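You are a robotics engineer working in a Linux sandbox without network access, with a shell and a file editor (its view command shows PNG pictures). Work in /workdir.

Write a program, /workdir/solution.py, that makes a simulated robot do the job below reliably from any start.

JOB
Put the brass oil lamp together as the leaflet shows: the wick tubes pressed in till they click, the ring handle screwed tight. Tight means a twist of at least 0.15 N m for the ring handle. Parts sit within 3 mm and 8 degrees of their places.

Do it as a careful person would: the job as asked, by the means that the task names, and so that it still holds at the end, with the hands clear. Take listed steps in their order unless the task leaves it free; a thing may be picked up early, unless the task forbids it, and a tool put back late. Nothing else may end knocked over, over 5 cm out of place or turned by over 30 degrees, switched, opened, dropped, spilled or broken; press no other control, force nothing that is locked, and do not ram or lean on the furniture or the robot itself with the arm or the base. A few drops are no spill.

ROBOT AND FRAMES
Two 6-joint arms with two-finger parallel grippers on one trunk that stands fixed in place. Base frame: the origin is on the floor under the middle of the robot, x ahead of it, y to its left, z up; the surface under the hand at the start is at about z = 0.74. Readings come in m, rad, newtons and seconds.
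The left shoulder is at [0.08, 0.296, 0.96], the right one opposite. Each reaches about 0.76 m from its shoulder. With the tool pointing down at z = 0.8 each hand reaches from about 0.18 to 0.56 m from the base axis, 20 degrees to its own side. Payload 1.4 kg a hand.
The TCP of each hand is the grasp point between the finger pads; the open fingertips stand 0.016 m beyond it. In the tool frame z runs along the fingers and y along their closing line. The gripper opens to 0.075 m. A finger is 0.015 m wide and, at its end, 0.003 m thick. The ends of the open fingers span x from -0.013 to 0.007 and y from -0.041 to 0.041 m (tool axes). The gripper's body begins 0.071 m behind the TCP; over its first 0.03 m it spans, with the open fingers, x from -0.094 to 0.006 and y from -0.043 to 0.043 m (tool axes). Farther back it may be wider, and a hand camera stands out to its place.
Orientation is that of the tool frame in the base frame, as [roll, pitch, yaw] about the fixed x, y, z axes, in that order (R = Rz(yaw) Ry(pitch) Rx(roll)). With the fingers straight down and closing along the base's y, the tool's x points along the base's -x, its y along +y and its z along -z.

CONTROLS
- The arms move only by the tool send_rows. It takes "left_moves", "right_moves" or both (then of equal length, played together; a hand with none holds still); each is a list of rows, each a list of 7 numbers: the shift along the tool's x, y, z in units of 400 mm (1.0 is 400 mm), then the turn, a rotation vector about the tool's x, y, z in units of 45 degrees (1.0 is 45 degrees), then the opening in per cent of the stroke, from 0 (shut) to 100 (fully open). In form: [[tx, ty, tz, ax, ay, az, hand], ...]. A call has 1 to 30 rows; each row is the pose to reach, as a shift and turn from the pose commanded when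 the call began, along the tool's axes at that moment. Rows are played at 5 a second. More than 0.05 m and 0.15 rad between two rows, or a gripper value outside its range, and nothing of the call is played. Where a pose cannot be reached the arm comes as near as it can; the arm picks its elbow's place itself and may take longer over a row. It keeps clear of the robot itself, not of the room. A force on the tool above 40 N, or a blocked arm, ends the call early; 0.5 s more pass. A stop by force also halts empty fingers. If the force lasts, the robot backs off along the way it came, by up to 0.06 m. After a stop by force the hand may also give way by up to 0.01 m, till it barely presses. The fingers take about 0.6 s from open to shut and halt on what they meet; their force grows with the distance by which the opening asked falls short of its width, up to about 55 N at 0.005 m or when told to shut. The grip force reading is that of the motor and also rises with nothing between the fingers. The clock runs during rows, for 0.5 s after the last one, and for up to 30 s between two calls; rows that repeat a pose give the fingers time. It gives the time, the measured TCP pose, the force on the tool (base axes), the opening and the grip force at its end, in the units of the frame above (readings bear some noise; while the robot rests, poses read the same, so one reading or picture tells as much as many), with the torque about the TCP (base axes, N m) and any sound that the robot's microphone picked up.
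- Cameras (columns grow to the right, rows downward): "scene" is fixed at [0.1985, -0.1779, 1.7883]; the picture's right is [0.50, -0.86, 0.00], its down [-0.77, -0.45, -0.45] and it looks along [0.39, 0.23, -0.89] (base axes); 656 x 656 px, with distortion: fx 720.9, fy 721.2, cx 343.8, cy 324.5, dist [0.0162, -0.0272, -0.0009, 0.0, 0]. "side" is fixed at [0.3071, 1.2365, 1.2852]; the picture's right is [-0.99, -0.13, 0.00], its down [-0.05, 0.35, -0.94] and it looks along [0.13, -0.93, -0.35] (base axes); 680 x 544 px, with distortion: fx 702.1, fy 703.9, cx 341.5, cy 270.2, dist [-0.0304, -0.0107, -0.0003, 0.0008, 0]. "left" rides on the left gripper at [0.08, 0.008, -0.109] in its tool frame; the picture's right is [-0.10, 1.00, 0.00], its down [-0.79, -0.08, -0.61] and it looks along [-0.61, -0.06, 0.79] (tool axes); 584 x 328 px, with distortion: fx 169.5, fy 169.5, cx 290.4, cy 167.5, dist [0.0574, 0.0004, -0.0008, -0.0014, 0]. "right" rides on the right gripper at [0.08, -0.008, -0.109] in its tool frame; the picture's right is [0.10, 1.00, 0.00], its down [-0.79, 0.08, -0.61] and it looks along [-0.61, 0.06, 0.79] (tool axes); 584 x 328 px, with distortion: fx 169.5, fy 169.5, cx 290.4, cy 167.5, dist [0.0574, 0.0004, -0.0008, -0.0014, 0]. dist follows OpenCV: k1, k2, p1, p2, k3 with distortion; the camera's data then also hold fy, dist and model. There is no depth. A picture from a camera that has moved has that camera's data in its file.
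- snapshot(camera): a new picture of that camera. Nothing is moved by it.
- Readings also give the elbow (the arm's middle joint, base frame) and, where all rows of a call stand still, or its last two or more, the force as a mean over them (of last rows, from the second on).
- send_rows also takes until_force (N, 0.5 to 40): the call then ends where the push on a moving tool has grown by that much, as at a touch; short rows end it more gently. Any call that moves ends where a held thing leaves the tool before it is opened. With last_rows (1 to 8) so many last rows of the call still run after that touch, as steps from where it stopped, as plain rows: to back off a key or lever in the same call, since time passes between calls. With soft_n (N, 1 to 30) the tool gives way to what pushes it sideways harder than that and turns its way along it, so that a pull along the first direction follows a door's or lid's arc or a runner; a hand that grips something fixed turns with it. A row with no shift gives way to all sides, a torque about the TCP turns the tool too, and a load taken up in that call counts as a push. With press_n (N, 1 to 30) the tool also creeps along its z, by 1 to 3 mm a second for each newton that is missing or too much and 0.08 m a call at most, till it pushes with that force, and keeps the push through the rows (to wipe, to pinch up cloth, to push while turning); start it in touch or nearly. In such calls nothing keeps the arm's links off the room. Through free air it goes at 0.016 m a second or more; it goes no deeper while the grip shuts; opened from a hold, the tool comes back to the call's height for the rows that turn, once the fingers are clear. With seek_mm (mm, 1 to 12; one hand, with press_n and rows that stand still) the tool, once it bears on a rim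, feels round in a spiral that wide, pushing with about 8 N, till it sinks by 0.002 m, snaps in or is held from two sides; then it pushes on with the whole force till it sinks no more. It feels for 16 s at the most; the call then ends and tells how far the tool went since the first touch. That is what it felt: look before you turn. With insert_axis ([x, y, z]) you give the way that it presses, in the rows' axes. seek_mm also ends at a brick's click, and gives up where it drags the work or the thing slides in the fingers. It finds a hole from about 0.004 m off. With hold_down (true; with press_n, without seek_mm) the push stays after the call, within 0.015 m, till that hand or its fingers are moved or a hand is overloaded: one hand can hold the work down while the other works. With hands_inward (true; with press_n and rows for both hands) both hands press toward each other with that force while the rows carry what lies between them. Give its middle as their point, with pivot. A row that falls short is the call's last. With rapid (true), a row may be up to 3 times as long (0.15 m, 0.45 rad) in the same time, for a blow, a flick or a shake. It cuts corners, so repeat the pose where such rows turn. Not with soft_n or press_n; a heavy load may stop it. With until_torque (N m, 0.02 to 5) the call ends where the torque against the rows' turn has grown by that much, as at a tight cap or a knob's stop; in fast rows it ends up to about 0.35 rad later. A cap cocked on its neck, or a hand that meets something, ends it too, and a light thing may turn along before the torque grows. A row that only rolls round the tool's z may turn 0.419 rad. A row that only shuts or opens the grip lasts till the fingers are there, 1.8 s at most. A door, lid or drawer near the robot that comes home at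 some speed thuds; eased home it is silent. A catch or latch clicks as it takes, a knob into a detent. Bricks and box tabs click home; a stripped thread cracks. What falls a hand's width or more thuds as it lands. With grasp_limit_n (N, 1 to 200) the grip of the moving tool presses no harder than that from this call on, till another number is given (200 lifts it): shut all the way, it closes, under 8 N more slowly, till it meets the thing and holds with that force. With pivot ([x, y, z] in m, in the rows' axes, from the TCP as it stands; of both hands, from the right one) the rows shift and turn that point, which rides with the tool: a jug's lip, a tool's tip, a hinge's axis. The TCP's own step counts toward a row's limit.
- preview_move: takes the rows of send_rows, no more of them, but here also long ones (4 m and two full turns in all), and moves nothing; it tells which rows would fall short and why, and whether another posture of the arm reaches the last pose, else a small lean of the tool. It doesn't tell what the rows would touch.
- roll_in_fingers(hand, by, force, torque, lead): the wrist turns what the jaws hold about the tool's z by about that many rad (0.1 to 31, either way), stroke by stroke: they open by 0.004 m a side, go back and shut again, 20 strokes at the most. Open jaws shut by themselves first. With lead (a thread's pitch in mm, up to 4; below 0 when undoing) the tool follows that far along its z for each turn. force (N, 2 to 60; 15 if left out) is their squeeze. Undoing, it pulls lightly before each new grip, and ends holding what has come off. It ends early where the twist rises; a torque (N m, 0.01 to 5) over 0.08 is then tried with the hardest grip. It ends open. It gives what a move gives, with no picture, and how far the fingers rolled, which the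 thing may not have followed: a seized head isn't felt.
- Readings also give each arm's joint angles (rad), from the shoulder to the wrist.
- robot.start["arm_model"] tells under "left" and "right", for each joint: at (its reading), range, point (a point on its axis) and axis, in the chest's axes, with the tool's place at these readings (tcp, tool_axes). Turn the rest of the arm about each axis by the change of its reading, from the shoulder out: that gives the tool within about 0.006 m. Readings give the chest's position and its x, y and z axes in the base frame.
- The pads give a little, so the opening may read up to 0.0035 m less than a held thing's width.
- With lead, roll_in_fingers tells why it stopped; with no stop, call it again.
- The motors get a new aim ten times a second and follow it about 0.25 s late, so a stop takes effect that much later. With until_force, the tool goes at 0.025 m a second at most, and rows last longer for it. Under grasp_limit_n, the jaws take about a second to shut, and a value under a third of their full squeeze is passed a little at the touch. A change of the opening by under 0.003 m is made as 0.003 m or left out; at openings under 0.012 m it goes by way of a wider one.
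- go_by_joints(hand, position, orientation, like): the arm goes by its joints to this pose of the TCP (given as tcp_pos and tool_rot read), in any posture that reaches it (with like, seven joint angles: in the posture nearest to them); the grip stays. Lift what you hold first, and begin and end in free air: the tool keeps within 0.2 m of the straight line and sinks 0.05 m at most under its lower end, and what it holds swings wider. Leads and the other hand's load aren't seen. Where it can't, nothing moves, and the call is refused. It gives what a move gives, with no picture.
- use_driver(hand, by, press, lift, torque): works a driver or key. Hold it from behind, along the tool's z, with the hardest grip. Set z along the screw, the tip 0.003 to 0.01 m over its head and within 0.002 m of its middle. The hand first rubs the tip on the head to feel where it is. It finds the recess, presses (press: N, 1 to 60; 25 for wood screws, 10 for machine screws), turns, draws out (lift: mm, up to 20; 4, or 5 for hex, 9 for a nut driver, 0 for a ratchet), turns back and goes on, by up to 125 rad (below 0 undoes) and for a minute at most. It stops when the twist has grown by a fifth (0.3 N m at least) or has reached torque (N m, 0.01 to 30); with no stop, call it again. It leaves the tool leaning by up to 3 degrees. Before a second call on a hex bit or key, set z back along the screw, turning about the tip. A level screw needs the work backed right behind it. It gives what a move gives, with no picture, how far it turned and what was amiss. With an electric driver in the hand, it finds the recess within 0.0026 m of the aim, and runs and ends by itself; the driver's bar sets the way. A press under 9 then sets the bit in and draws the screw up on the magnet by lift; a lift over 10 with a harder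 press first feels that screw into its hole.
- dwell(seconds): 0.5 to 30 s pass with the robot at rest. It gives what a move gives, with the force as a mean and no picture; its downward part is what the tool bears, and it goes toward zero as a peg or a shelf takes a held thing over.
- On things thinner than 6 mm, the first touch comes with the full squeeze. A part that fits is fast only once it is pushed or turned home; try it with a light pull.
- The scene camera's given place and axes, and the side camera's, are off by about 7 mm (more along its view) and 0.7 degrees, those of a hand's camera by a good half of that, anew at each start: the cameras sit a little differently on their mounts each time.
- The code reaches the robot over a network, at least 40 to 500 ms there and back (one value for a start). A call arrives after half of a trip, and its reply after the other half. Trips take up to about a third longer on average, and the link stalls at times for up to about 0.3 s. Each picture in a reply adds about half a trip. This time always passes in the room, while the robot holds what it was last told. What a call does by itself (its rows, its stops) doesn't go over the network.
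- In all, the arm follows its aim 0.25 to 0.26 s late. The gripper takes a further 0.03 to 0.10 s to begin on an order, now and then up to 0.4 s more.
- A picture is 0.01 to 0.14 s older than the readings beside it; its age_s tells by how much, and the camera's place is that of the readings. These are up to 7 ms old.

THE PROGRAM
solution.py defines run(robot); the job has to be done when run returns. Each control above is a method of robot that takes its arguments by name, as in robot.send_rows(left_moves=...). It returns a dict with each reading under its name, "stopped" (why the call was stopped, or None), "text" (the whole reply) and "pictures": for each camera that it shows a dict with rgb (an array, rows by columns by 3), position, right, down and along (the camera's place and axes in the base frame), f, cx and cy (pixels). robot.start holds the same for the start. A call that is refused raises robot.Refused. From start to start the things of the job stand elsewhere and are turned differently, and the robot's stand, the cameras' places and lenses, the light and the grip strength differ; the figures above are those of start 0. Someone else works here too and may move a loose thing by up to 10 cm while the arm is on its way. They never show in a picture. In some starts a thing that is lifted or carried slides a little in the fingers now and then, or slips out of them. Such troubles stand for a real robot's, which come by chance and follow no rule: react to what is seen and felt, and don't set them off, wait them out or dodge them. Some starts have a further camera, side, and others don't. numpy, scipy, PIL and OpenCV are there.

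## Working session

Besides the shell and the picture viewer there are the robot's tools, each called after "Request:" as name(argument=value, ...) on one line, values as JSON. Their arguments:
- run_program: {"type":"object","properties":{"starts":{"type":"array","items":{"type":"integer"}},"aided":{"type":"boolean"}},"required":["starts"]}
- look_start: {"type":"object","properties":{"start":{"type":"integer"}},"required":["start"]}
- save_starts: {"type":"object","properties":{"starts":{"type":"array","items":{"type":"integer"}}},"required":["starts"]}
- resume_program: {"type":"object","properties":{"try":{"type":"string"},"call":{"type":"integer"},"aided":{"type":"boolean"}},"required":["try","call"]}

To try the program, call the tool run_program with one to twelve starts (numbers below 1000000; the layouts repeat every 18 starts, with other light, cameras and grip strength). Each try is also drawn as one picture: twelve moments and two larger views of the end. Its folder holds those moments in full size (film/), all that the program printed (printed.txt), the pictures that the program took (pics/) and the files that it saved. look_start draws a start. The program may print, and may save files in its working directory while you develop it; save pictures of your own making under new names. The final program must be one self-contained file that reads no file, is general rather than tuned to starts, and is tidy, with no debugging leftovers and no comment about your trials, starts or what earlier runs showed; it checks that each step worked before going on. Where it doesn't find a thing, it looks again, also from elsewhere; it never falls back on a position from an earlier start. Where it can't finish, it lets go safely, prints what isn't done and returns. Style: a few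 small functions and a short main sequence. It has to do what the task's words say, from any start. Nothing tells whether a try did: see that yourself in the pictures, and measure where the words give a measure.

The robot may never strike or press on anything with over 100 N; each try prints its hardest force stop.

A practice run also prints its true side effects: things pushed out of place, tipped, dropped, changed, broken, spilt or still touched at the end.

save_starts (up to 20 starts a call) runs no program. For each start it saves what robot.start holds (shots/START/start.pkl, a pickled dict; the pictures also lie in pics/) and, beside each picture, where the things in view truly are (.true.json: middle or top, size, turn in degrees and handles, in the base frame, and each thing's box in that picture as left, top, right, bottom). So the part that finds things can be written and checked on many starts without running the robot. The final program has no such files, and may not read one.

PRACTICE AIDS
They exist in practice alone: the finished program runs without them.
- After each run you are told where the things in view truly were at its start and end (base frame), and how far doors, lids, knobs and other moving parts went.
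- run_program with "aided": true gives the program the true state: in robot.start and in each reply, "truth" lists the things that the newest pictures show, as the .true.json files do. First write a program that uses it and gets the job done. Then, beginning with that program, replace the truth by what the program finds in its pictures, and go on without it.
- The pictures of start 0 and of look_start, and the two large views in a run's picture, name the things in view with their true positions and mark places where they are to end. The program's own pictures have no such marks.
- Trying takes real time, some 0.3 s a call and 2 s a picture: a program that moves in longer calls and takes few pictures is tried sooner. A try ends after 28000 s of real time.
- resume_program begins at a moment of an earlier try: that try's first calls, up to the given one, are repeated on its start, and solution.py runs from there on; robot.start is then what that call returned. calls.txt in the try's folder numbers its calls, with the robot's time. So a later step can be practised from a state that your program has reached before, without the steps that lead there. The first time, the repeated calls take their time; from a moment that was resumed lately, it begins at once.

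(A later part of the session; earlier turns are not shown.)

View /workdir/tmp/m0.png

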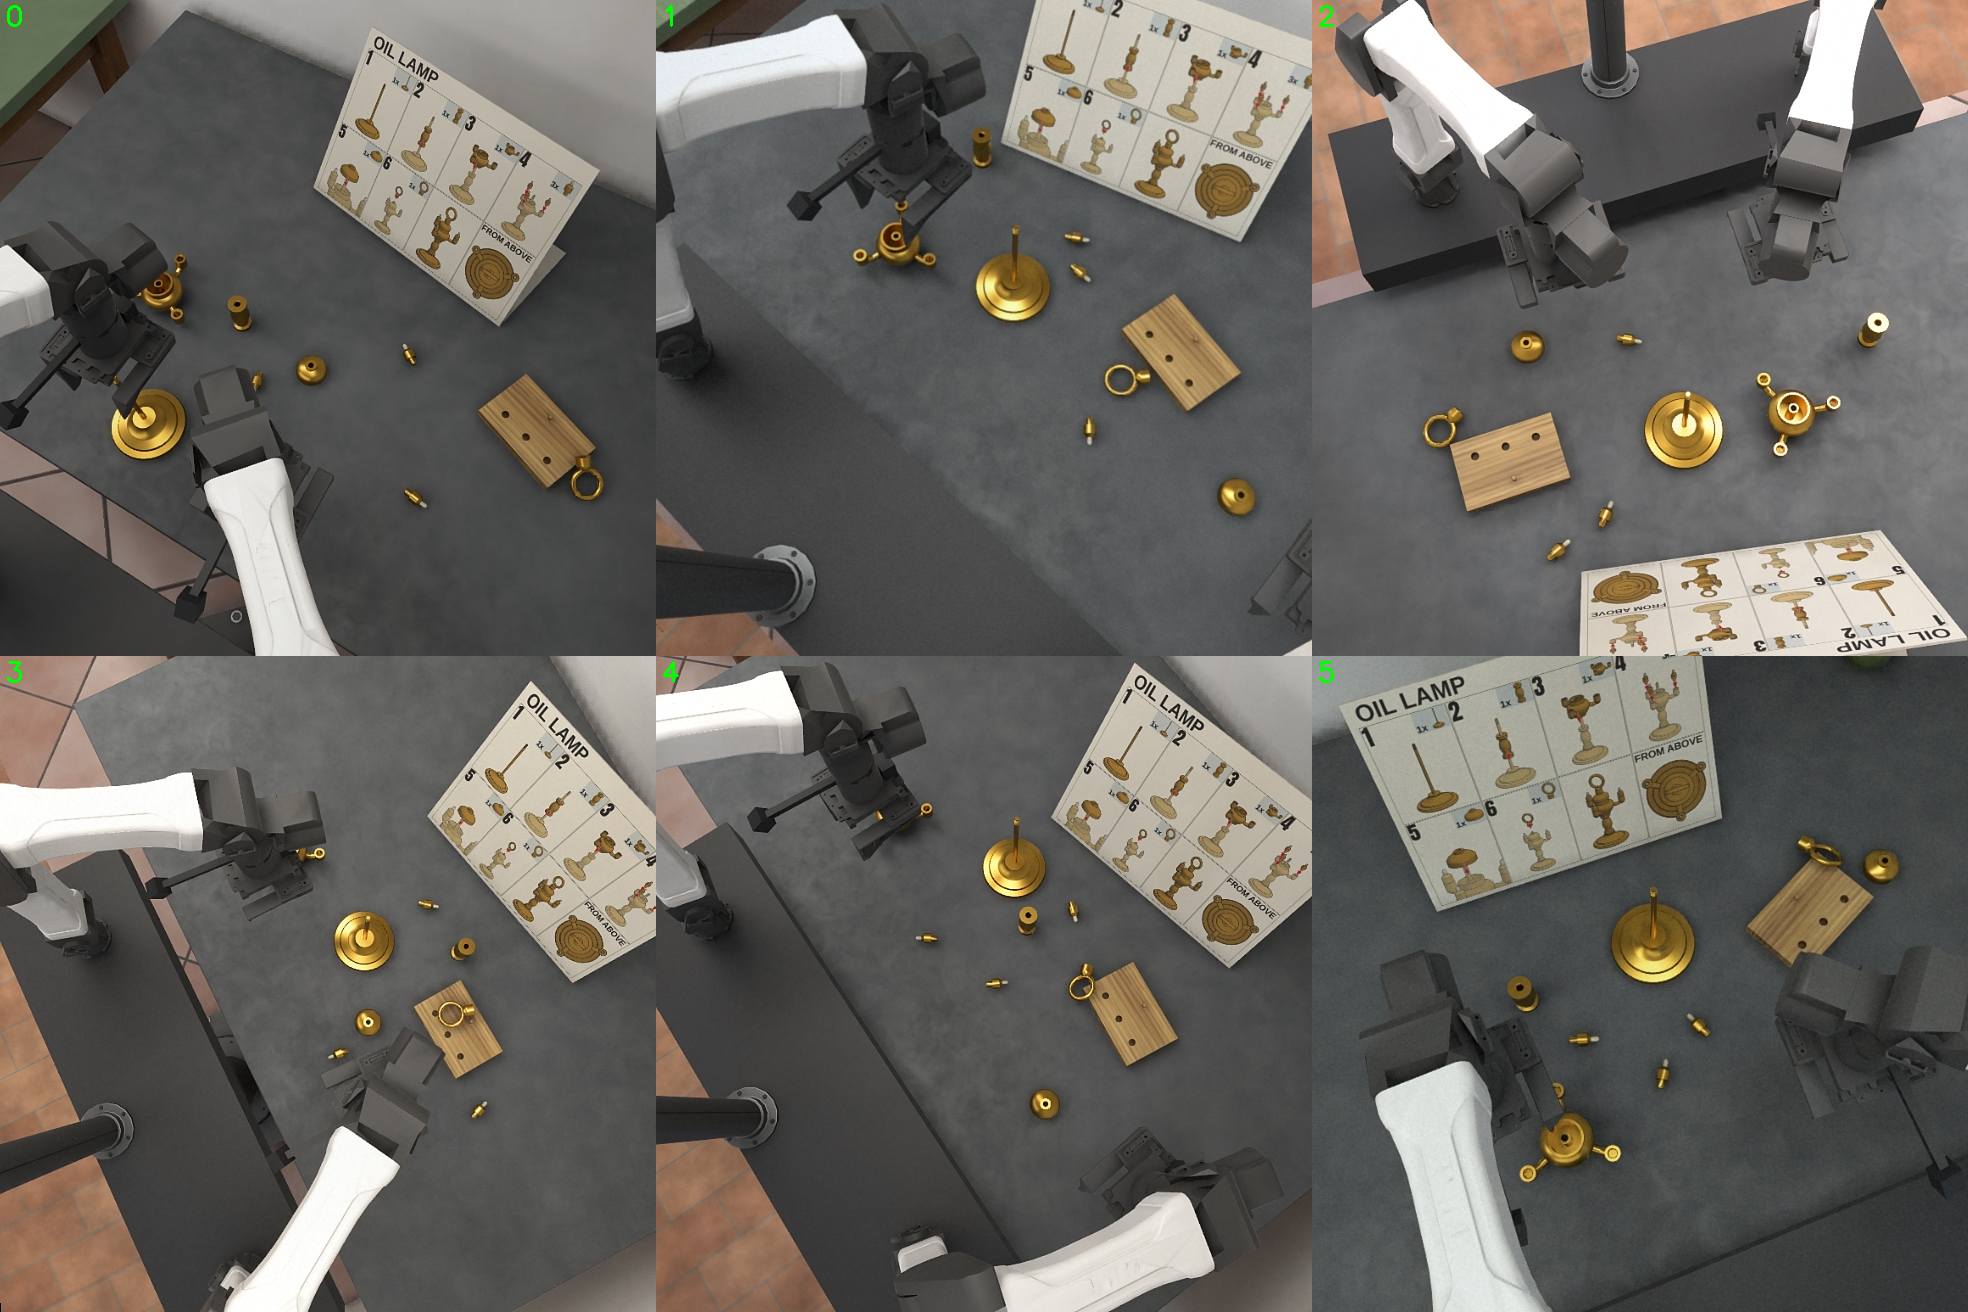

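View /workdir/tmp/m1.png

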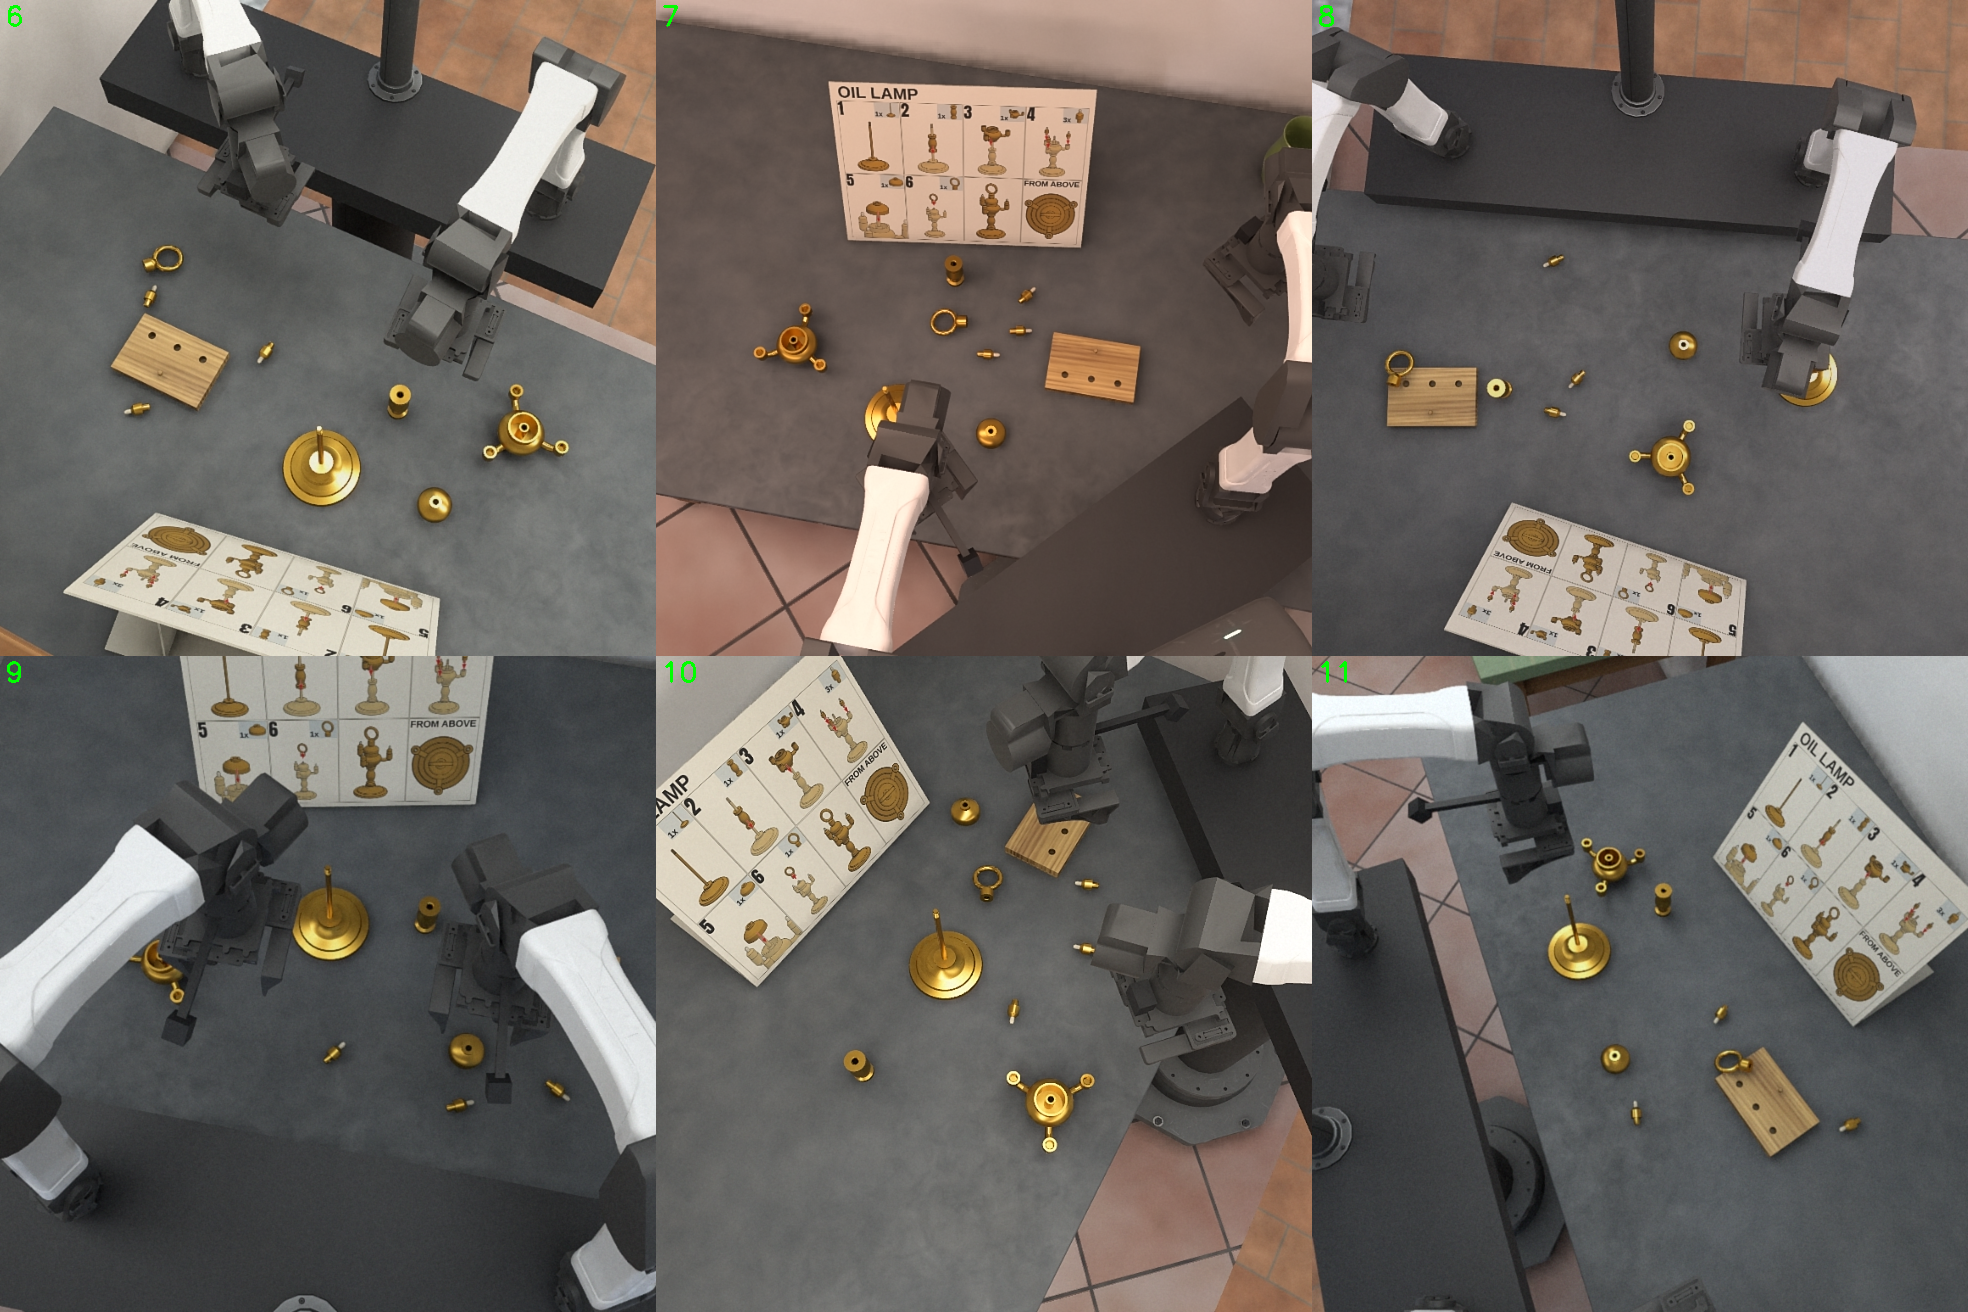

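View /workdir/tmp/m2.png

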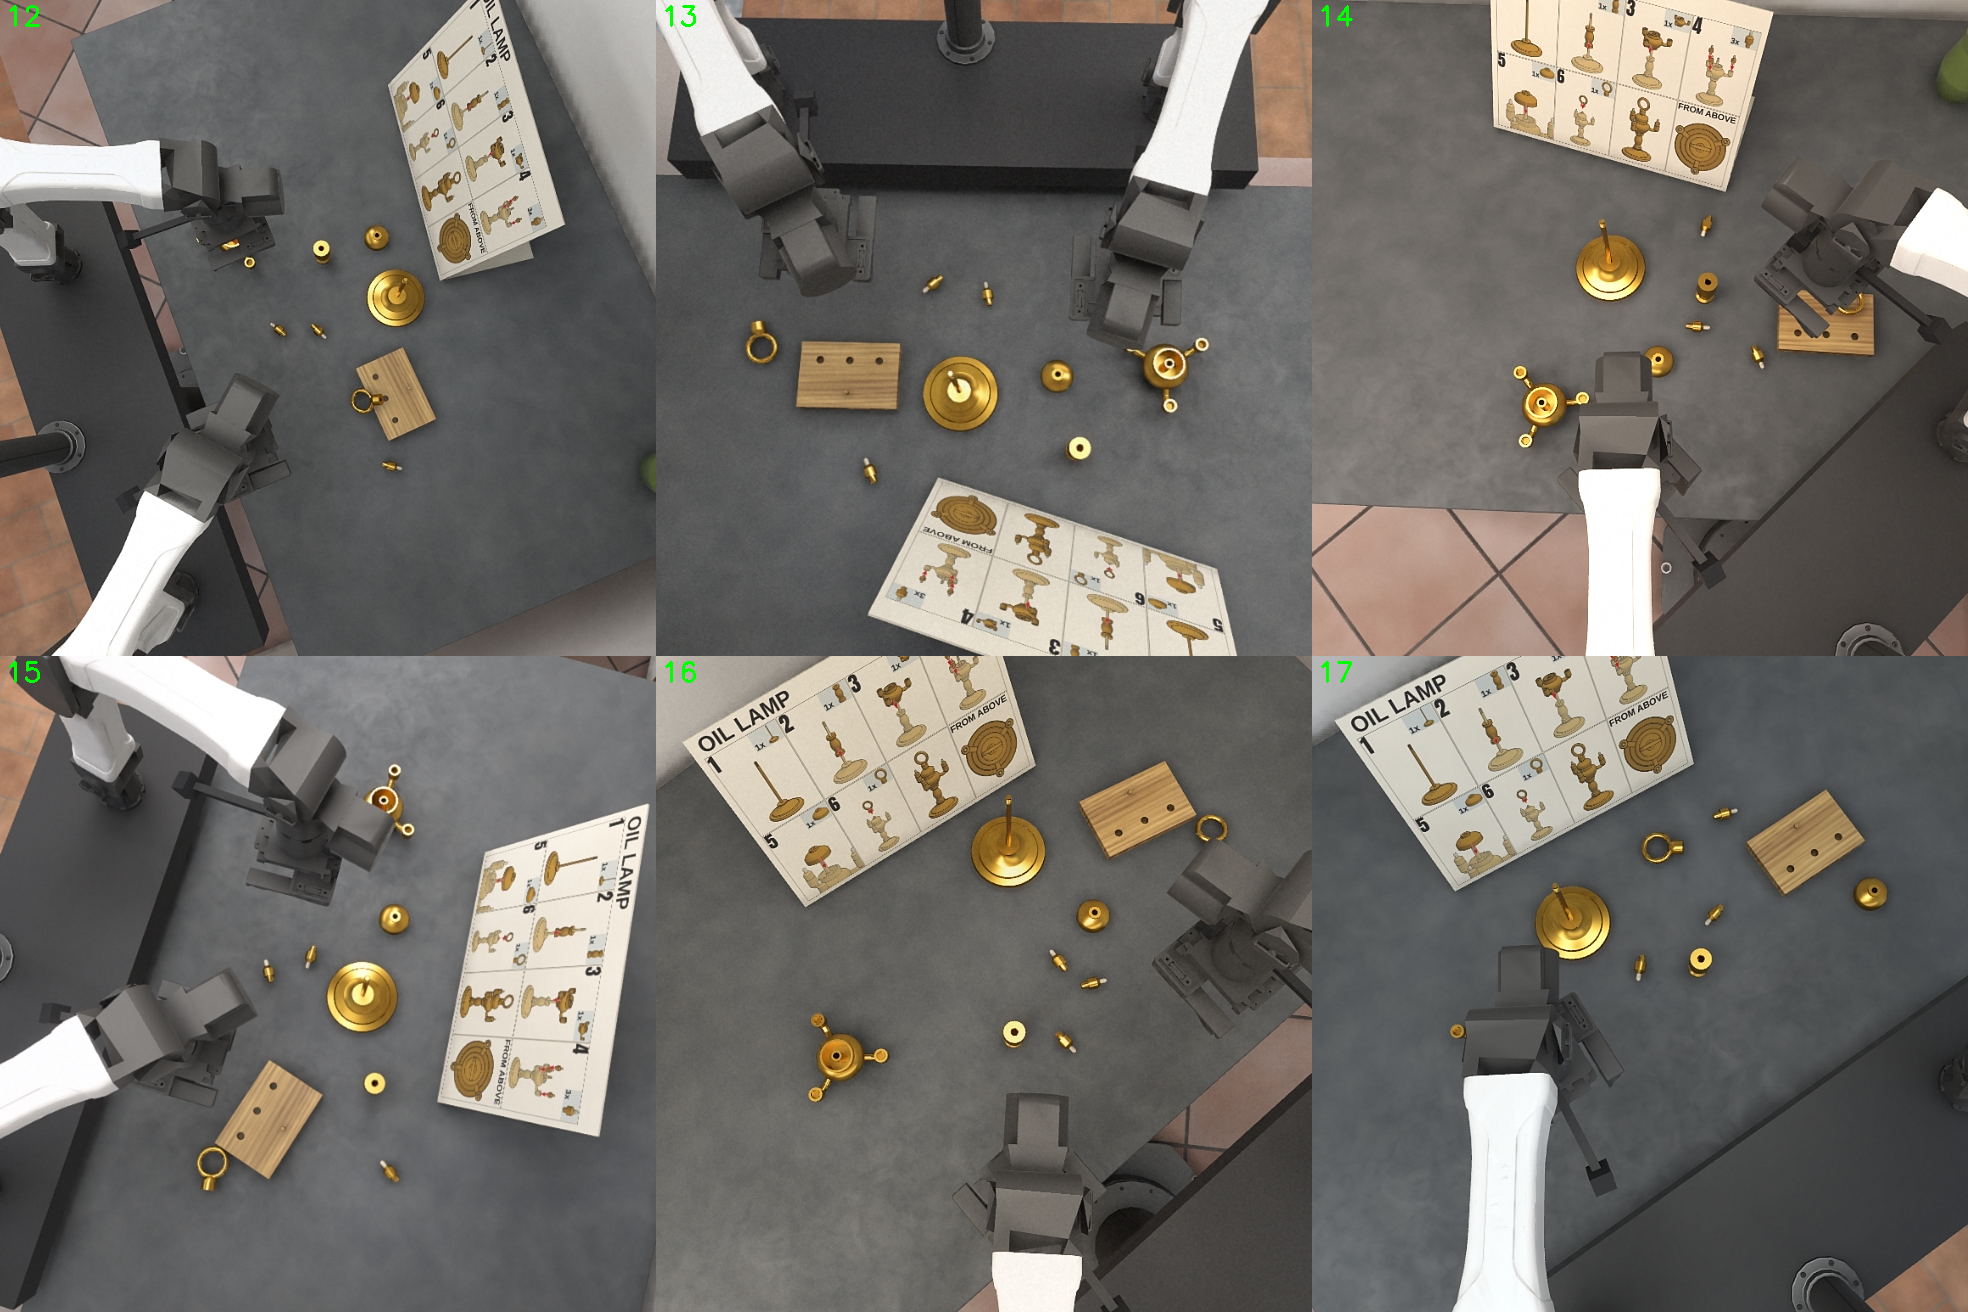

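```bash
cd /workdir; cat > tmp/tr.py <<'E'
import json,glob
for s in range(18):
    T={}
    for f in glob.glob(f'shots/{s}/pics/*.true.json'):
        for t in json.load(open(f))['things']:
            T[(t['name'],tuple(t['centre']))]=t
    print('start',s)
    for k in sorted(T):
        t=T[k];print('   ',t['name'].ljust(12),t['centre'],t['size'],t['yaw'],t['tilt'],t['foot_top_z'],{a:b for a,b in t.items() if a not in('name','centre','size','yaw','tilt','foot_top_z','box')} or '')
E
python tmp/tr.py
python - <<'E'
import pickle,cv2,numpy as np
d=pickle.load(open('shots/5/start.pkl','rb'));a=d['pictures']['scene']['rgb'][:270,20:420,::-1]
d=pickle.load(open('shots/1/start.pkl','rb'));b=d['pictures']['scene']['rgb'][:270,256:656,::-1]
cv2.imwrite('tmp/a.png',cv2.resize(np.vstack([a,b]),None,fx=3.5,fy=3.5,interpolation=cv2.INTER_CUBIC))
E
```

```text
start 0
    font cover   [0.554, 0.088, 0.753] [0.05, 0.05, 0.025] 105.0 0 [0.74, 0.765] 
    lamp foot    [0.352, 0.259, 0.837] [0.114, 0.114, 0.194] -109.0 0 [0.74, 0.934] 
    lamp stem    [0.57, 0.231, 0.775] [0.031, 0.031, 0.07] 56.0 0 [0.74, 0.81] 
    oil font     [0.558, 0.369, 0.768] [0.123, 0.109, 0.056] 93.0 0 [0.74, 0.796] 
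    ring handle  [0.603, -0.353, 0.756] [0.053, 0.022, 0.066] -51.0 117 [0.732, 0.781] 
    wick tube    [0.455, -0.15, 0.749] [0.018, 0.018, 0.038] -99.0 90 [0.74, 0.758] 
    wick tube    [0.491, 0.151, 0.749] [0.018, 0.018, 0.038] -164.0 90 [0.74, 0.758] 
    wick tube    [0.654, -0.034, 0.749] [0.018, 0.018, 0.038] 53.0 90 [0.74, 0.758] 
start 1
    font cover   [0.427, -0.355, 0.753] [0.05, 0.05, 0.025] 78.0 0 [0.74, 0.765] 
    lamp foot    [0.458, 0.081, 0.837] [0.114, 0.114, 0.194] -80.0 0 [0.74, 0.934] 
    lamp stem    [0.596, 0.273, 0.775] [0.031, 0.031, 0.07] 33.0 0 [0.74, 0.81] 
    oil font     [0.397, 0.262, 0.768] [0.123, 0.109, 0.056] 129.0 0 [0.74, 0.796] 
    parts board  [0.541, -0.172, 0.753] [0.15, 0.1, 0.026] -104.0 0 [0.74, 0.766] 
    ring handle  [0.457, -0.139, 0.748] [0.053, 0.022, 0.066] -133.0 98 [0.732, 0.764] 
    wick tube    [0.362, -0.148, 0.749] [0.018, 0.018, 0.038] -141.0 90 [0.74, 0.758] 
    wick tube    [0.543, 0.018, 0.749] [0.018, 0.018, 0.038] -91.0 90 [0.74, 0.758] 
    wick tube    [0.586, 0.061, 0.749] [0.018, 0.018, 0.038] -60.0 90 [0.74, 0.758] 
start 2
    font cover   [0.298, -0.244, 0.753] [0.05, 0.05, 0.025] 54.0 0 [0.74, 0.765] 
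    lamp foot    [0.493, -0.064, 0.837] [0.114, 0.114, 0.194] 8.0 0 [0.74, 0.934] 
    lamp stem    [0.447, 0.246, 0.775] [0.031, 0.031, 0.07] 118.0 0 [0.74, 0.81] 
    oil font     [0.526, 0.102, 0.768] [0.123, 0.109, 0.056] 172.0 0 [0.74, 0.796] 
    parts board  [0.46, -0.315, 0.753] [0.15, 0.1, 0.026] -90.0 0 [0.74, 0.766] 
    ring handle  [0.38, -0.394, 0.748] [0.053, 0.022, 0.066] 27.0 98 [0.732, 0.764] 
    wick tube    [0.337, -0.097, 0.749] [0.018, 0.018, 0.038] 60.0 90 [0.74, 0.758] 
    wick tube    [0.573, -0.207, 0.749] [0.018, 0.018, 0.038] 137.0 90 [0.74, 0.758] 
    wick tube    [0.599, -0.284, 0.749] [0.018, 0.018, 0.038] 112.0 90 [0.74, 0.758] 
start 3
    font cover   [0.415, -0.035, 0.753] [0.05, 0.05, 0.025] -94.0 0 [0.74, 0.765] 
    lamp foot    [0.479, 0.104, 0.837] [0.114, 0.114, 0.194] -94.0 0 [0.74, 0.934] 
    lamp stem    [0.628, 0.003, 0.775] [0.031, 0.031, 0.07] 159.0 0 [0.74, 0.81] 
    oil font     [0.441, 0.309, 0.768] [0.123, 0.109, 0.056] 53.0 0 [0.74, 0.796] 
    parts board  [0.556, -0.121, 0.753] [0.15, 0.1, 0.026] -88.0 0 [0.74, 0.766] 
    ring handle  [0.563, -0.093, 0.766] [0.053, 0.022, 0.066] -106.0 98 [0.75, 0.782] 
    wick tube    [0.339, -0.062, 0.749] [0.018, 0.018, 0.038] 176.0 90 [0.74, 0.758] 
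    wick tube    [0.522, -0.267, 0.749] [0.018, 0.018, 0.038] 18.0 90 [0.74, 0.758] 
    wick tube    [0.619, 0.11, 0.749] [0.018, 0.018, 0.038] -40.0 90 [0.74, 0.758] 
start 4
    font cover   [0.331, -0.24, 0.753] [0.05, 0.05, 0.025] -154.0 0 [0.74, 0.765] 
    lamp foot    [0.533, 0.132, 0.837] [0.114, 0.114, 0.194] -102.0 0 [0.74, 0.934] 
    lamp stem    [0.487, 0.029, 0.775] [0.031, 0.031, 0.07] -24.0 0 [0.74, 0.81] 
    oil font     [0.422, 0.326, 0.768] [0.123, 0.109, 0.056] 57.0 0 [0.74, 0.796] 
    parts board  [0.539, -0.2, 0.753] [0.15, 0.1, 0.026] -97.0 0 [0.74, 0.766] 
    ring handle  [0.504, -0.113, 0.754] [0.053, 0.022, 0.066] -49.0 84 [0.728, 0.781] 
    wick tube    [0.329, 0.112, 0.749] [0.018, 0.018, 0.038] 143.0 90 [0.74, 0.758] 
    wick tube    [0.384, -0.026, 0.749] [0.018, 0.018, 0.038] -28.0 90 [0.74, 0.758] 
    wick tube    [0.57, 0.002, 0.749] [0.018, 0.018, 0.038] -113.0 90 [0.74, 0.758] 
start 5
    font cover   [0.554, -0.271, 0.753] [0.05, 0.05, 0.025] -57.0 0 [0.74, 0.765] 
    lamp foot    [0.563, 0.068, 0.837] [0.114, 0.114, 0.194] 41.0 0 [0.74, 0.934] 
    lamp stem    [0.547, 0.253, 0.775] [0.031, 0.031, 0.07] 57.0 0 [0.74, 0.81] 
    oil font     [0.348, 0.276, 0.768] [0.123, 0.109, 0.056] -158.0 0 [0.74, 0.796] 
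    parts board  [0.524, -0.147, 0.753] [0.15, 0.1, 0.026] -64.0 0 [0.74, 0.766] 
    ring handle  [0.6, -0.198, 0.755] [0.053, 0.022, 0.066] -62.0 83 [0.727, 0.783] 
    wick tube    [0.39, 0.12, 0.749] [0.018, 0.018, 0.038] -34.0 90 [0.74, 0.758] 
    wick tube    [0.434, 0.054, 0.749] [0.018, 0.018, 0.038] 22.0 90 [0.74, 0.758] 
    wick tube    [0.47, 0.2, 0.749] [0.018, 0.018, 0.038] -108.0 90 [0.74, 0.758] 
start 6
    font cover   [0.533, 0.338, 0.753] [0.05, 0.05, 0.025] -132.0 0 [0.74, 0.765] 
    lamp foot    [0.556, 0.167, 0.837] [0.114, 0.114, 0.194] 155.0 0 [0.74, 0.934] 
    lamp stem    [0.424, 0.229, 0.775] [0.031, 0.031, 0.07] -104.0 0 [0.74, 0.81] 
    leaflet      [0.78, 0.206, 0.873] [0.42, 0.193, 0.265] -80.0 0 [0.74, 1.005] 
    oil font     [0.399, 0.401, 0.768] [0.123, 0.109, 0.056] 60.0 0 [0.74, 0.796] 
    parts board  [0.51, -0.115, 0.753] [0.15, 0.1, 0.026] -90.0 0 [0.74, 0.766] 
    ring handle  [0.362, -0.216, 0.748] [0.053, 0.022, 0.066] -126.0 98 [0.732, 0.764] 
    wick tube    [0.428, -0.201, 0.749] [0.018, 0.018, 0.038] -172.0 90 [0.74, 0.758] 
    wick tube    [0.433, 0.008, 0.749] [0.018, 0.018, 0.038] -6.0 90 [0.74, 0.758] 
    wick tube    [0.599, -0.121, 0.749] [0.018, 0.018, 0.038] -48.0 90 [0.74, 0.758] 
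start 7
    font cover   [0.358, -0.094, 0.753] [0.05, 0.05, 0.025] -148.0 0 [0.74, 0.765] 
    lamp foot    [0.469, 0.016, 0.837] [0.114, 0.114, 0.194] 74.0 0 [0.74, 0.934] 
    lamp stem    [0.624, -0.203, 0.775] [0.031, 0.031, 0.07] -176.0 0 [0.74, 0.81] 
    oil font     [0.672, 0.104, 0.768] [0.123, 0.109, 0.056] 163.0 0 [0.74, 0.796] 
    oil jug      [0.441, -0.83, 0.81] [0.125, 0.085, 0.14] -105.0 0 [0.74, 0.88] 
    parts board  [0.35, -0.301, 0.753] [0.15, 0.1, 0.026] -135.0 0 [0.74, 0.766] 
    ring handle  [0.561, -0.146, 0.748] [0.053, 0.022, 0.066] 143.0 98 [0.732, 0.764] 
    wick tube    [0.472, -0.169, 0.749] [0.018, 0.018, 0.038] -129.0 90 [0.74, 0.758] 
    wick tube    [0.475, -0.239, 0.749] [0.018, 0.018, 0.038] -124.0 90 [0.74, 0.758] 
    wick tube    [0.522, -0.287, 0.749] [0.018, 0.018, 0.038] -81.0 90 [0.74, 0.758] 
start 8
    font cover   [0.361, 0.11, 0.753] [0.05, 0.05, 0.025] -148.0 0 [0.74, 0.765] 
    lamp foot    [0.393, 0.325, 0.837] [0.114, 0.114, 0.194] 29.0 0 [0.74, 0.934] 
    lamp stem    [0.461, -0.195, 0.775] [0.031, 0.031, 0.07] -124.0 0 [0.74, 0.81] 
    oil font     [0.553, 0.087, 0.768] [0.123, 0.109, 0.056] 3.0 0 [0.74, 0.796] 
    parts board  [0.484, -0.314, 0.753] [0.15, 0.1, 0.026] -85.0 0 [0.74, 0.766] 
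    ring handle  [0.438, -0.375, 0.762] [0.053, 0.022, 0.066] -95.0 109 [0.74, 0.785] 
    wick tube    [0.231, -0.129, 0.749] [0.018, 0.018, 0.038] -59.0 90 [0.74, 0.758] 
    wick tube    [0.435, -0.07, 0.749] [0.018, 0.018, 0.038] -37.0 90 [0.74, 0.758] 
    wick tube    [0.494, -0.101, 0.749] [0.018, 0.018, 0.038] 81.0 90 [0.74, 0.758] 
start 9
    font cover   [0.337, -0.145, 0.753] [0.05, 0.05, 0.025] 68.0 0 [0.74, 0.765] 
    lamp foot    [0.488, 0.078, 0.837] [0.114, 0.114, 0.194] -180.0 0 [0.74, 0.934] 
    lamp stem    [0.515, -0.059, 0.775] [0.031, 0.031, 0.07] -166.0 0 [0.74, 0.81] 
    oil font     [0.367, 0.284, 0.768] [0.123, 0.109, 0.056] -56.0 0 [0.74, 0.796] 
    parts board  [0.46, -0.265, 0.753] [0.15, 0.1, 0.026] -90.0 0 [0.74, 0.766] 
    ring handle  [0.562, -0.215, 0.748] [0.053, 0.022, 0.066] 45.0 98 [0.732, 0.764] 
    wick tube    [0.26, -0.147, 0.749] [0.018, 0.018, 0.038] -65.0 90 [0.74, 0.758] 
    wick tube    [0.3, 0.034, 0.749] [0.018, 0.018, 0.038] -34.0 90 [0.74, 0.758] 
    wick tube    [0.304, -0.275, 0.749] [0.018, 0.018, 0.038] -120.0 90 [0.74, 0.758] 
start 10
    font cover   [0.483, -0.373, 0.753] [0.05, 0.05, 0.025] 79.0 0 [0.74, 0.765] 
    lamp foot    [0.581, -0.109, 0.837] [0.114, 0.114, 0.194] -153.0 0 [0.74, 0.934] 
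    lamp stem    [0.737, 0.023, 0.775] [0.031, 0.031, 0.07] 166.0 0 [0.74, 0.81] 
    oil font     [0.494, 0.156, 0.768] [0.123, 0.109, 0.056] 163.0 0 [0.74, 0.796] 
    parts board  [0.35, -0.301, 0.753] [0.15, 0.1, 0.026] -135.0 0 [0.74, 0.766] 
    ring handle  [0.481, -0.233, 0.748] [0.053, 0.022, 0.066] -17.0 98 [0.732, 0.764] 
    wick tube    [0.327, -0.185, 0.749] [0.018, 0.018, 0.038] -23.0 90 [0.74, 0.758] 
    wick tube    [0.364, -0.077, 0.749] [0.018, 0.018, 0.038] -28.0 90 [0.74, 0.758] 
    wick tube    [0.5, -0.007, 0.749] [0.018, 0.018, 0.038] 65.0 90 [0.74, 0.758] 
start 11
    font cover   [0.39, -0.008, 0.753] [0.05, 0.05, 0.025] 41.0 0 [0.74, 0.765] 
    lamp foot    [0.399, 0.208, 0.837] [0.114, 0.114, 0.194] 95.0 0 [0.74, 0.934] 
    lamp stem    [0.574, 0.236, 0.775] [0.031, 0.031, 0.07] 34.0 0 [0.74, 0.81] 
    oil font     [0.502, 0.36, 0.768] [0.123, 0.109, 0.056] -154.0 0 [0.74, 0.796] 
    ring handle  [0.57, -0.088, 0.759] [0.053, 0.022, 0.066] -143.0 118 [0.727, 0.791] 
    wick tube    [0.391, -0.107, 0.749] [0.018, 0.018, 0.038] 74.0 90 [0.74, 0.758] 
    wick tube    [0.588, 0.0, 0.749] [0.018, 0.018, 0.038] -145.0 90 [0.74, 0.758] 
    wick tube    [0.706, -0.251, 0.749] [0.018, 0.018, 0.038] -175.0 90 [0.74, 0.758] 
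start 12
    font cover   [0.615, 0.163, 0.753] [0.05, 0.05, 0.025] -177.0 0 [0.74, 0.765] 
    lamp foot    [0.604, 0.036, 0.837] [0.114, 0.114, 0.194] -159.0 0 [0.74, 0.934] 
    lamp stem    [0.502, 0.168, 0.775] [0.031, 0.031, 0.07] -15.0 0 [0.74, 0.81] 
    oil font     [0.356, 0.244, 0.768] [0.123, 0.109, 0.056] 11.0 0 [0.74, 0.796] 
    parts board  [0.531, -0.136, 0.753] [0.15, 0.1, 0.026] -88.0 0 [0.74, 0.766] 
    ring handle  [0.472, -0.127, 0.758] [0.053, 0.022, 0.066] -101.0 119 [0.729, 0.788] 
    wick tube    [0.367, 0.064, 0.749] [0.018, 0.018, 0.038] 120.0 90 [0.74, 0.758] 
    wick tube    [0.439, 0.031, 0.749] [0.018, 0.018, 0.038] -66.0 90 [0.74, 0.758] 
    wick tube    [0.473, -0.261, 0.749] [0.018, 0.018, 0.038] -37.0 90 [0.74, 0.758] 
start 13
    font cover   [0.453, 0.15, 0.753] [0.05, 0.05, 0.025] -64.0 0 [0.74, 0.765] 
    lamp foot    [0.482, 0.004, 0.837] [0.114, 0.114, 0.194] 96.0 0 [0.74, 0.934] 
    lamp stem    [0.563, 0.179, 0.775] [0.031, 0.031, 0.07] -162.0 0 [0.74, 0.81] 
    leaflet      [0.759, 0.151, 0.873] [0.42, 0.193, 0.265] -106.0 0 [0.74, 1.005] 
    oil font     [0.43, 0.323, 0.768] [0.123, 0.109, 0.056] -148.0 0 [0.74, 0.796] 
    parts board  [0.46, -0.165, 0.753] [0.15, 0.1, 0.026] -90.0 0 [0.74, 0.766] 
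    ring handle  [0.413, -0.307, 0.748] [0.053, 0.022, 0.066] 102.0 98 [0.732, 0.764] 
    wick tube    [0.312, -0.046, 0.749] [0.018, 0.018, 0.038] -48.0 90 [0.74, 0.758] 
    wick tube    [0.326, 0.041, 0.749] [0.018, 0.018, 0.038] -169.0 90 [0.74, 0.758] 
    wick tube    [0.6, -0.125, 0.749] [0.018, 0.018, 0.038] -155.0 90 [0.74, 0.758] 
start 14
    font cover   [0.438, -0.083, 0.753] [0.05, 0.05, 0.025] 146.0 0 [0.74, 0.765] 
    lamp foot    [0.607, -0.133, 0.837] [0.114, 0.114, 0.194] -85.0 0 [0.74, 0.934] 
    lamp stem    [0.468, -0.215, 0.775] [0.031, 0.031, 0.07] 47.0 0 [0.74, 0.81] 
    oil font     [0.496, 0.108, 0.768] [0.123, 0.109, 0.056] -155.0 0 [0.74, 0.796] 
    parts board  [0.302, -0.323, 0.753] [0.15, 0.1, 0.026] -137.0 0 [0.74, 0.766] 
    ring handle  [0.308, -0.375, 0.762] [0.053, 0.022, 0.066] -106.0 90 [0.751, 0.773] 
    wick tube    [0.334, -0.204, 0.749] [0.018, 0.018, 0.038] 158.0 90 [0.74, 0.758] 
    wick tube    [0.436, -0.168, 0.749] [0.018, 0.018, 0.038] -138.0 90 [0.74, 0.758] 
    wick tube    [0.552, -0.298, 0.749] [0.018, 0.018, 0.038] 118.0 90 [0.74, 0.758] 
start 15
    font cover   [0.508, 0.254, 0.753] [0.05, 0.05, 0.025] 96.0 0 [0.74, 0.765] 
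    lamp foot    [0.492, 0.116, 0.837] [0.114, 0.114, 0.194] 15.0 0 [0.74, 0.934] 
    lamp stem    [0.546, -0.012, 0.775] [0.031, 0.031, 0.07] 19.0 0 [0.74, 0.81] 
    leaflet      [0.733, 0.204, 0.873] [0.42, 0.193, 0.265] -86.0 0 [0.74, 1.005] 
    oil font     [0.451, 0.417, 0.768] [0.123, 0.109, 0.056] 57.0 0 [0.74, 0.796] 
    parts board  [0.406, -0.109, 0.753] [0.15, 0.1, 0.026] -107.0 0 [0.74, 0.766] 
    ring handle  [0.342, -0.204, 0.748] [0.053, 0.022, 0.066] -171.0 98 [0.732, 0.764] 
    wick tube    [0.335, 0.112, 0.749] [0.018, 0.018, 0.038] 120.0 90 [0.74, 0.758] 
    wick tube    [0.394, 0.154, 0.749] [0.018, 0.018, 0.038] -91.0 90 [0.74, 0.758] 
    wick tube    [0.607, -0.133, 0.749] [0.018, 0.018, 0.038] 147.0 90 [0.74, 0.758] 
start 16
    font cover   [0.53, -0.257, 0.753] [0.05, 0.05, 0.025] 75.0 0 [0.74, 0.765] 
    lamp foot    [0.691, -0.226, 0.837] [0.114, 0.114, 0.194] -98.0 0 [0.74, 0.934] 
    lamp stem    [0.467, -0.047, 0.775] [0.031, 0.031, 0.07] 58.0 0 [0.74, 0.81] 
    oil font     [0.593, 0.15, 0.768] [0.123, 0.109, 0.056] -39.0 0 [0.74, 0.796] 
    parts board  [0.613, -0.419, 0.753] [0.15, 0.1, 0.026] -104.0 0 [0.74, 0.766] 
    ring handle  [0.511, -0.482, 0.748] [0.053, 0.022, 0.066] 46.0 98 [0.732, 0.764] 
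    wick tube    [0.413, -0.1, 0.749] [0.018, 0.018, 0.038] -177.0 90 [0.74, 0.758] 
    wick tube    [0.453, -0.189, 0.749] [0.018, 0.018, 0.038] -117.0 90 [0.74, 0.758] 
    wick tube    [0.512, -0.172, 0.749] [0.018, 0.018, 0.038] -3.0 90 [0.74, 0.758] 
start 17
    font cover   [0.339, -0.402, 0.753] [0.05, 0.05, 0.025] -124.0 0 [0.74, 0.765] 
    lamp foot    [0.557, -0.002, 0.837] [0.114, 0.114, 0.194] 92.0 0 [0.74, 0.934] 
    lamp stem    [0.394, -0.121, 0.775] [0.031, 0.031, 0.07] 62.0 0 [0.74, 0.81] 
    oil font     [0.441, 0.198, 0.768] [0.123, 0.109, 0.056] -120.0 0 [0.74, 0.796] 
    parts board  [0.46, -0.365, 0.753] [0.15, 0.1, 0.026] -90.0 0 [0.74, 0.766] 
    ring handle  [0.578, -0.18, 0.748] [0.053, 0.022, 0.066] 144.0 98 [0.732, 0.764] 
    wick tube    [0.441, -0.047, 0.749] [0.018, 0.018, 0.038] 136.0 90 [0.74, 0.758] 
    wick tube    [0.446, -0.185, 0.749] [0.018, 0.018, 0.038] 106.0 90 [0.74, 0.758] 
    wick tube    [0.568, -0.293, 0.749] [0.018, 0.018, 0.038] -108.0 90 [0.74, 0.758] 
```

View /workdir/tmp/a.png

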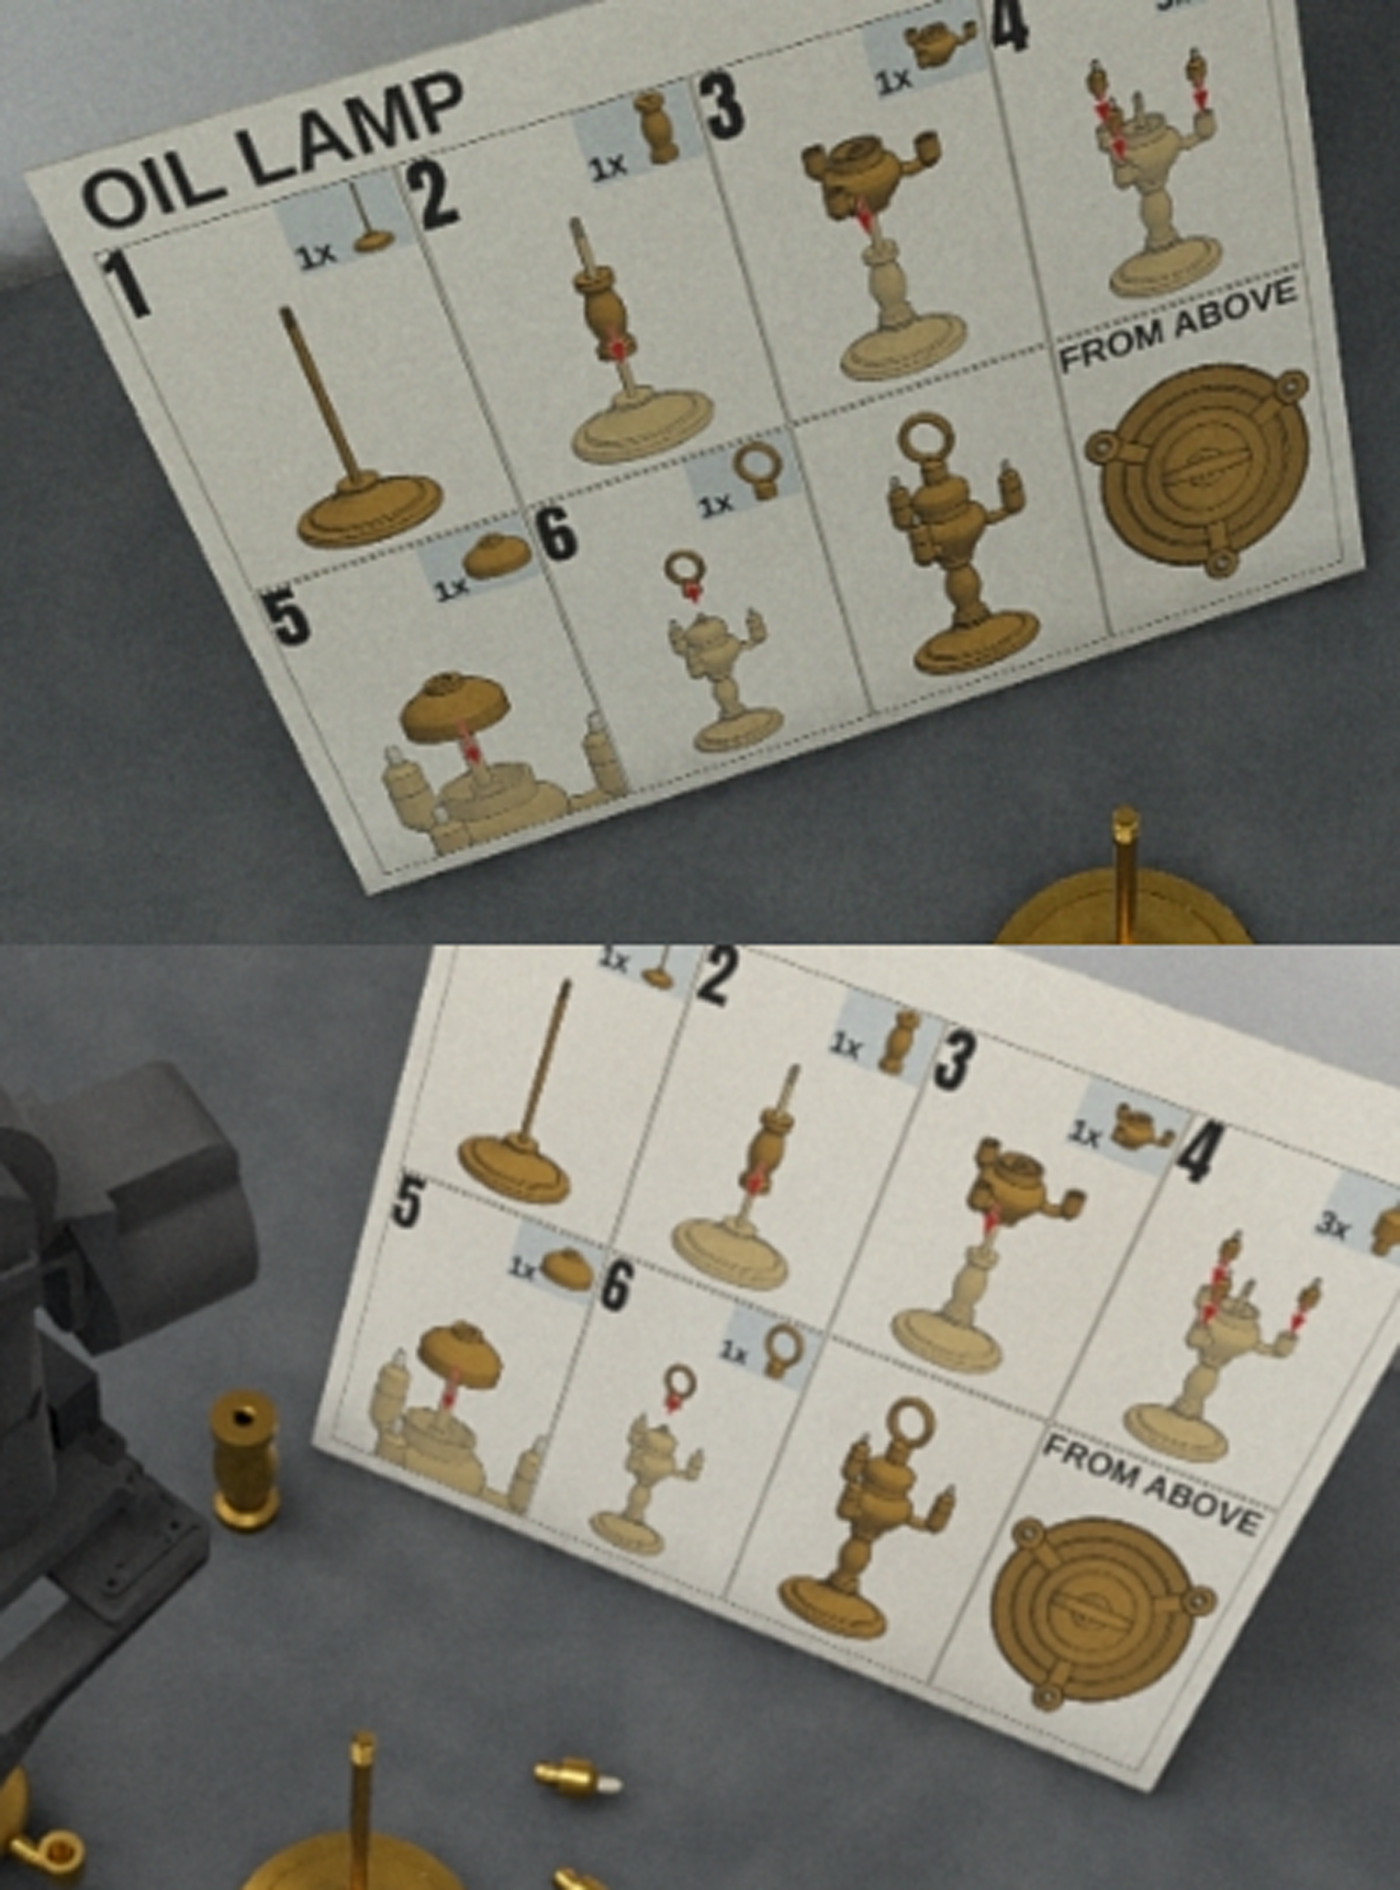

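```bash
cd /workdir; cat > solution.py <<'E'
import os, time, numpy as np
def run(robot):
    print(os.getcwd(), os.path.exists('/workdir/tmp'), [a for a in dir(robot) if not a.startswith('_')])
    print(robot.start.keys())
    t=time.time()
    r=robot.send_rows(left_moves=[[0,0,-0.1,0,0,0,100]])
    print(time.time()-t, r.keys(), list(r['pictures'])); print(r['text'])
    t=time.time()
    r=robot.send_rows(left_moves=[[0,0,-0.1,0,0,0,100]]*3,right_moves=[[0,0,-0.1,0,0,0,100]]*3)
    print(time.time()-t, list(r['pictures'])); print(r['text'])
    t=time.time()
    r=robot.snapshot(camera='left')
    print(time.time()-t, r.keys(), list(r['pictures'])); print(r['text']); print(r.get('truth'))
    r=robot.preview_move(left_moves=[[-0.5,0,0,0,0,0,100],[-1.5,0,0,0,0,0,100]])
    print(r.keys(), r['text'])
    r=robot.go_by_joints(hand='left',position=[0.25,0.45,1.0],orientation=[3.1416,0,3.1416])
    print(r.keys(), r['text'])
    r=robot.go_by_joints(hand='right',position=[0.25,-0.45,1.0],orientation=[3.1416,0,3.1416])
    print(r['text'])
    r=robot.dwell(seconds=1); print(r['text'])
    r=robot.snapshot(camera='scene')
    r=robot.snapshot(camera='left')
    r=robot.send_rows(left_moves=[[0,0,0,0,0,0,0]]*3)
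    print(r['text'])
    r=robot.snapshot(camera='left')
    r=robot.snapshot(camera='side')
E
```

```text
(no output)
```

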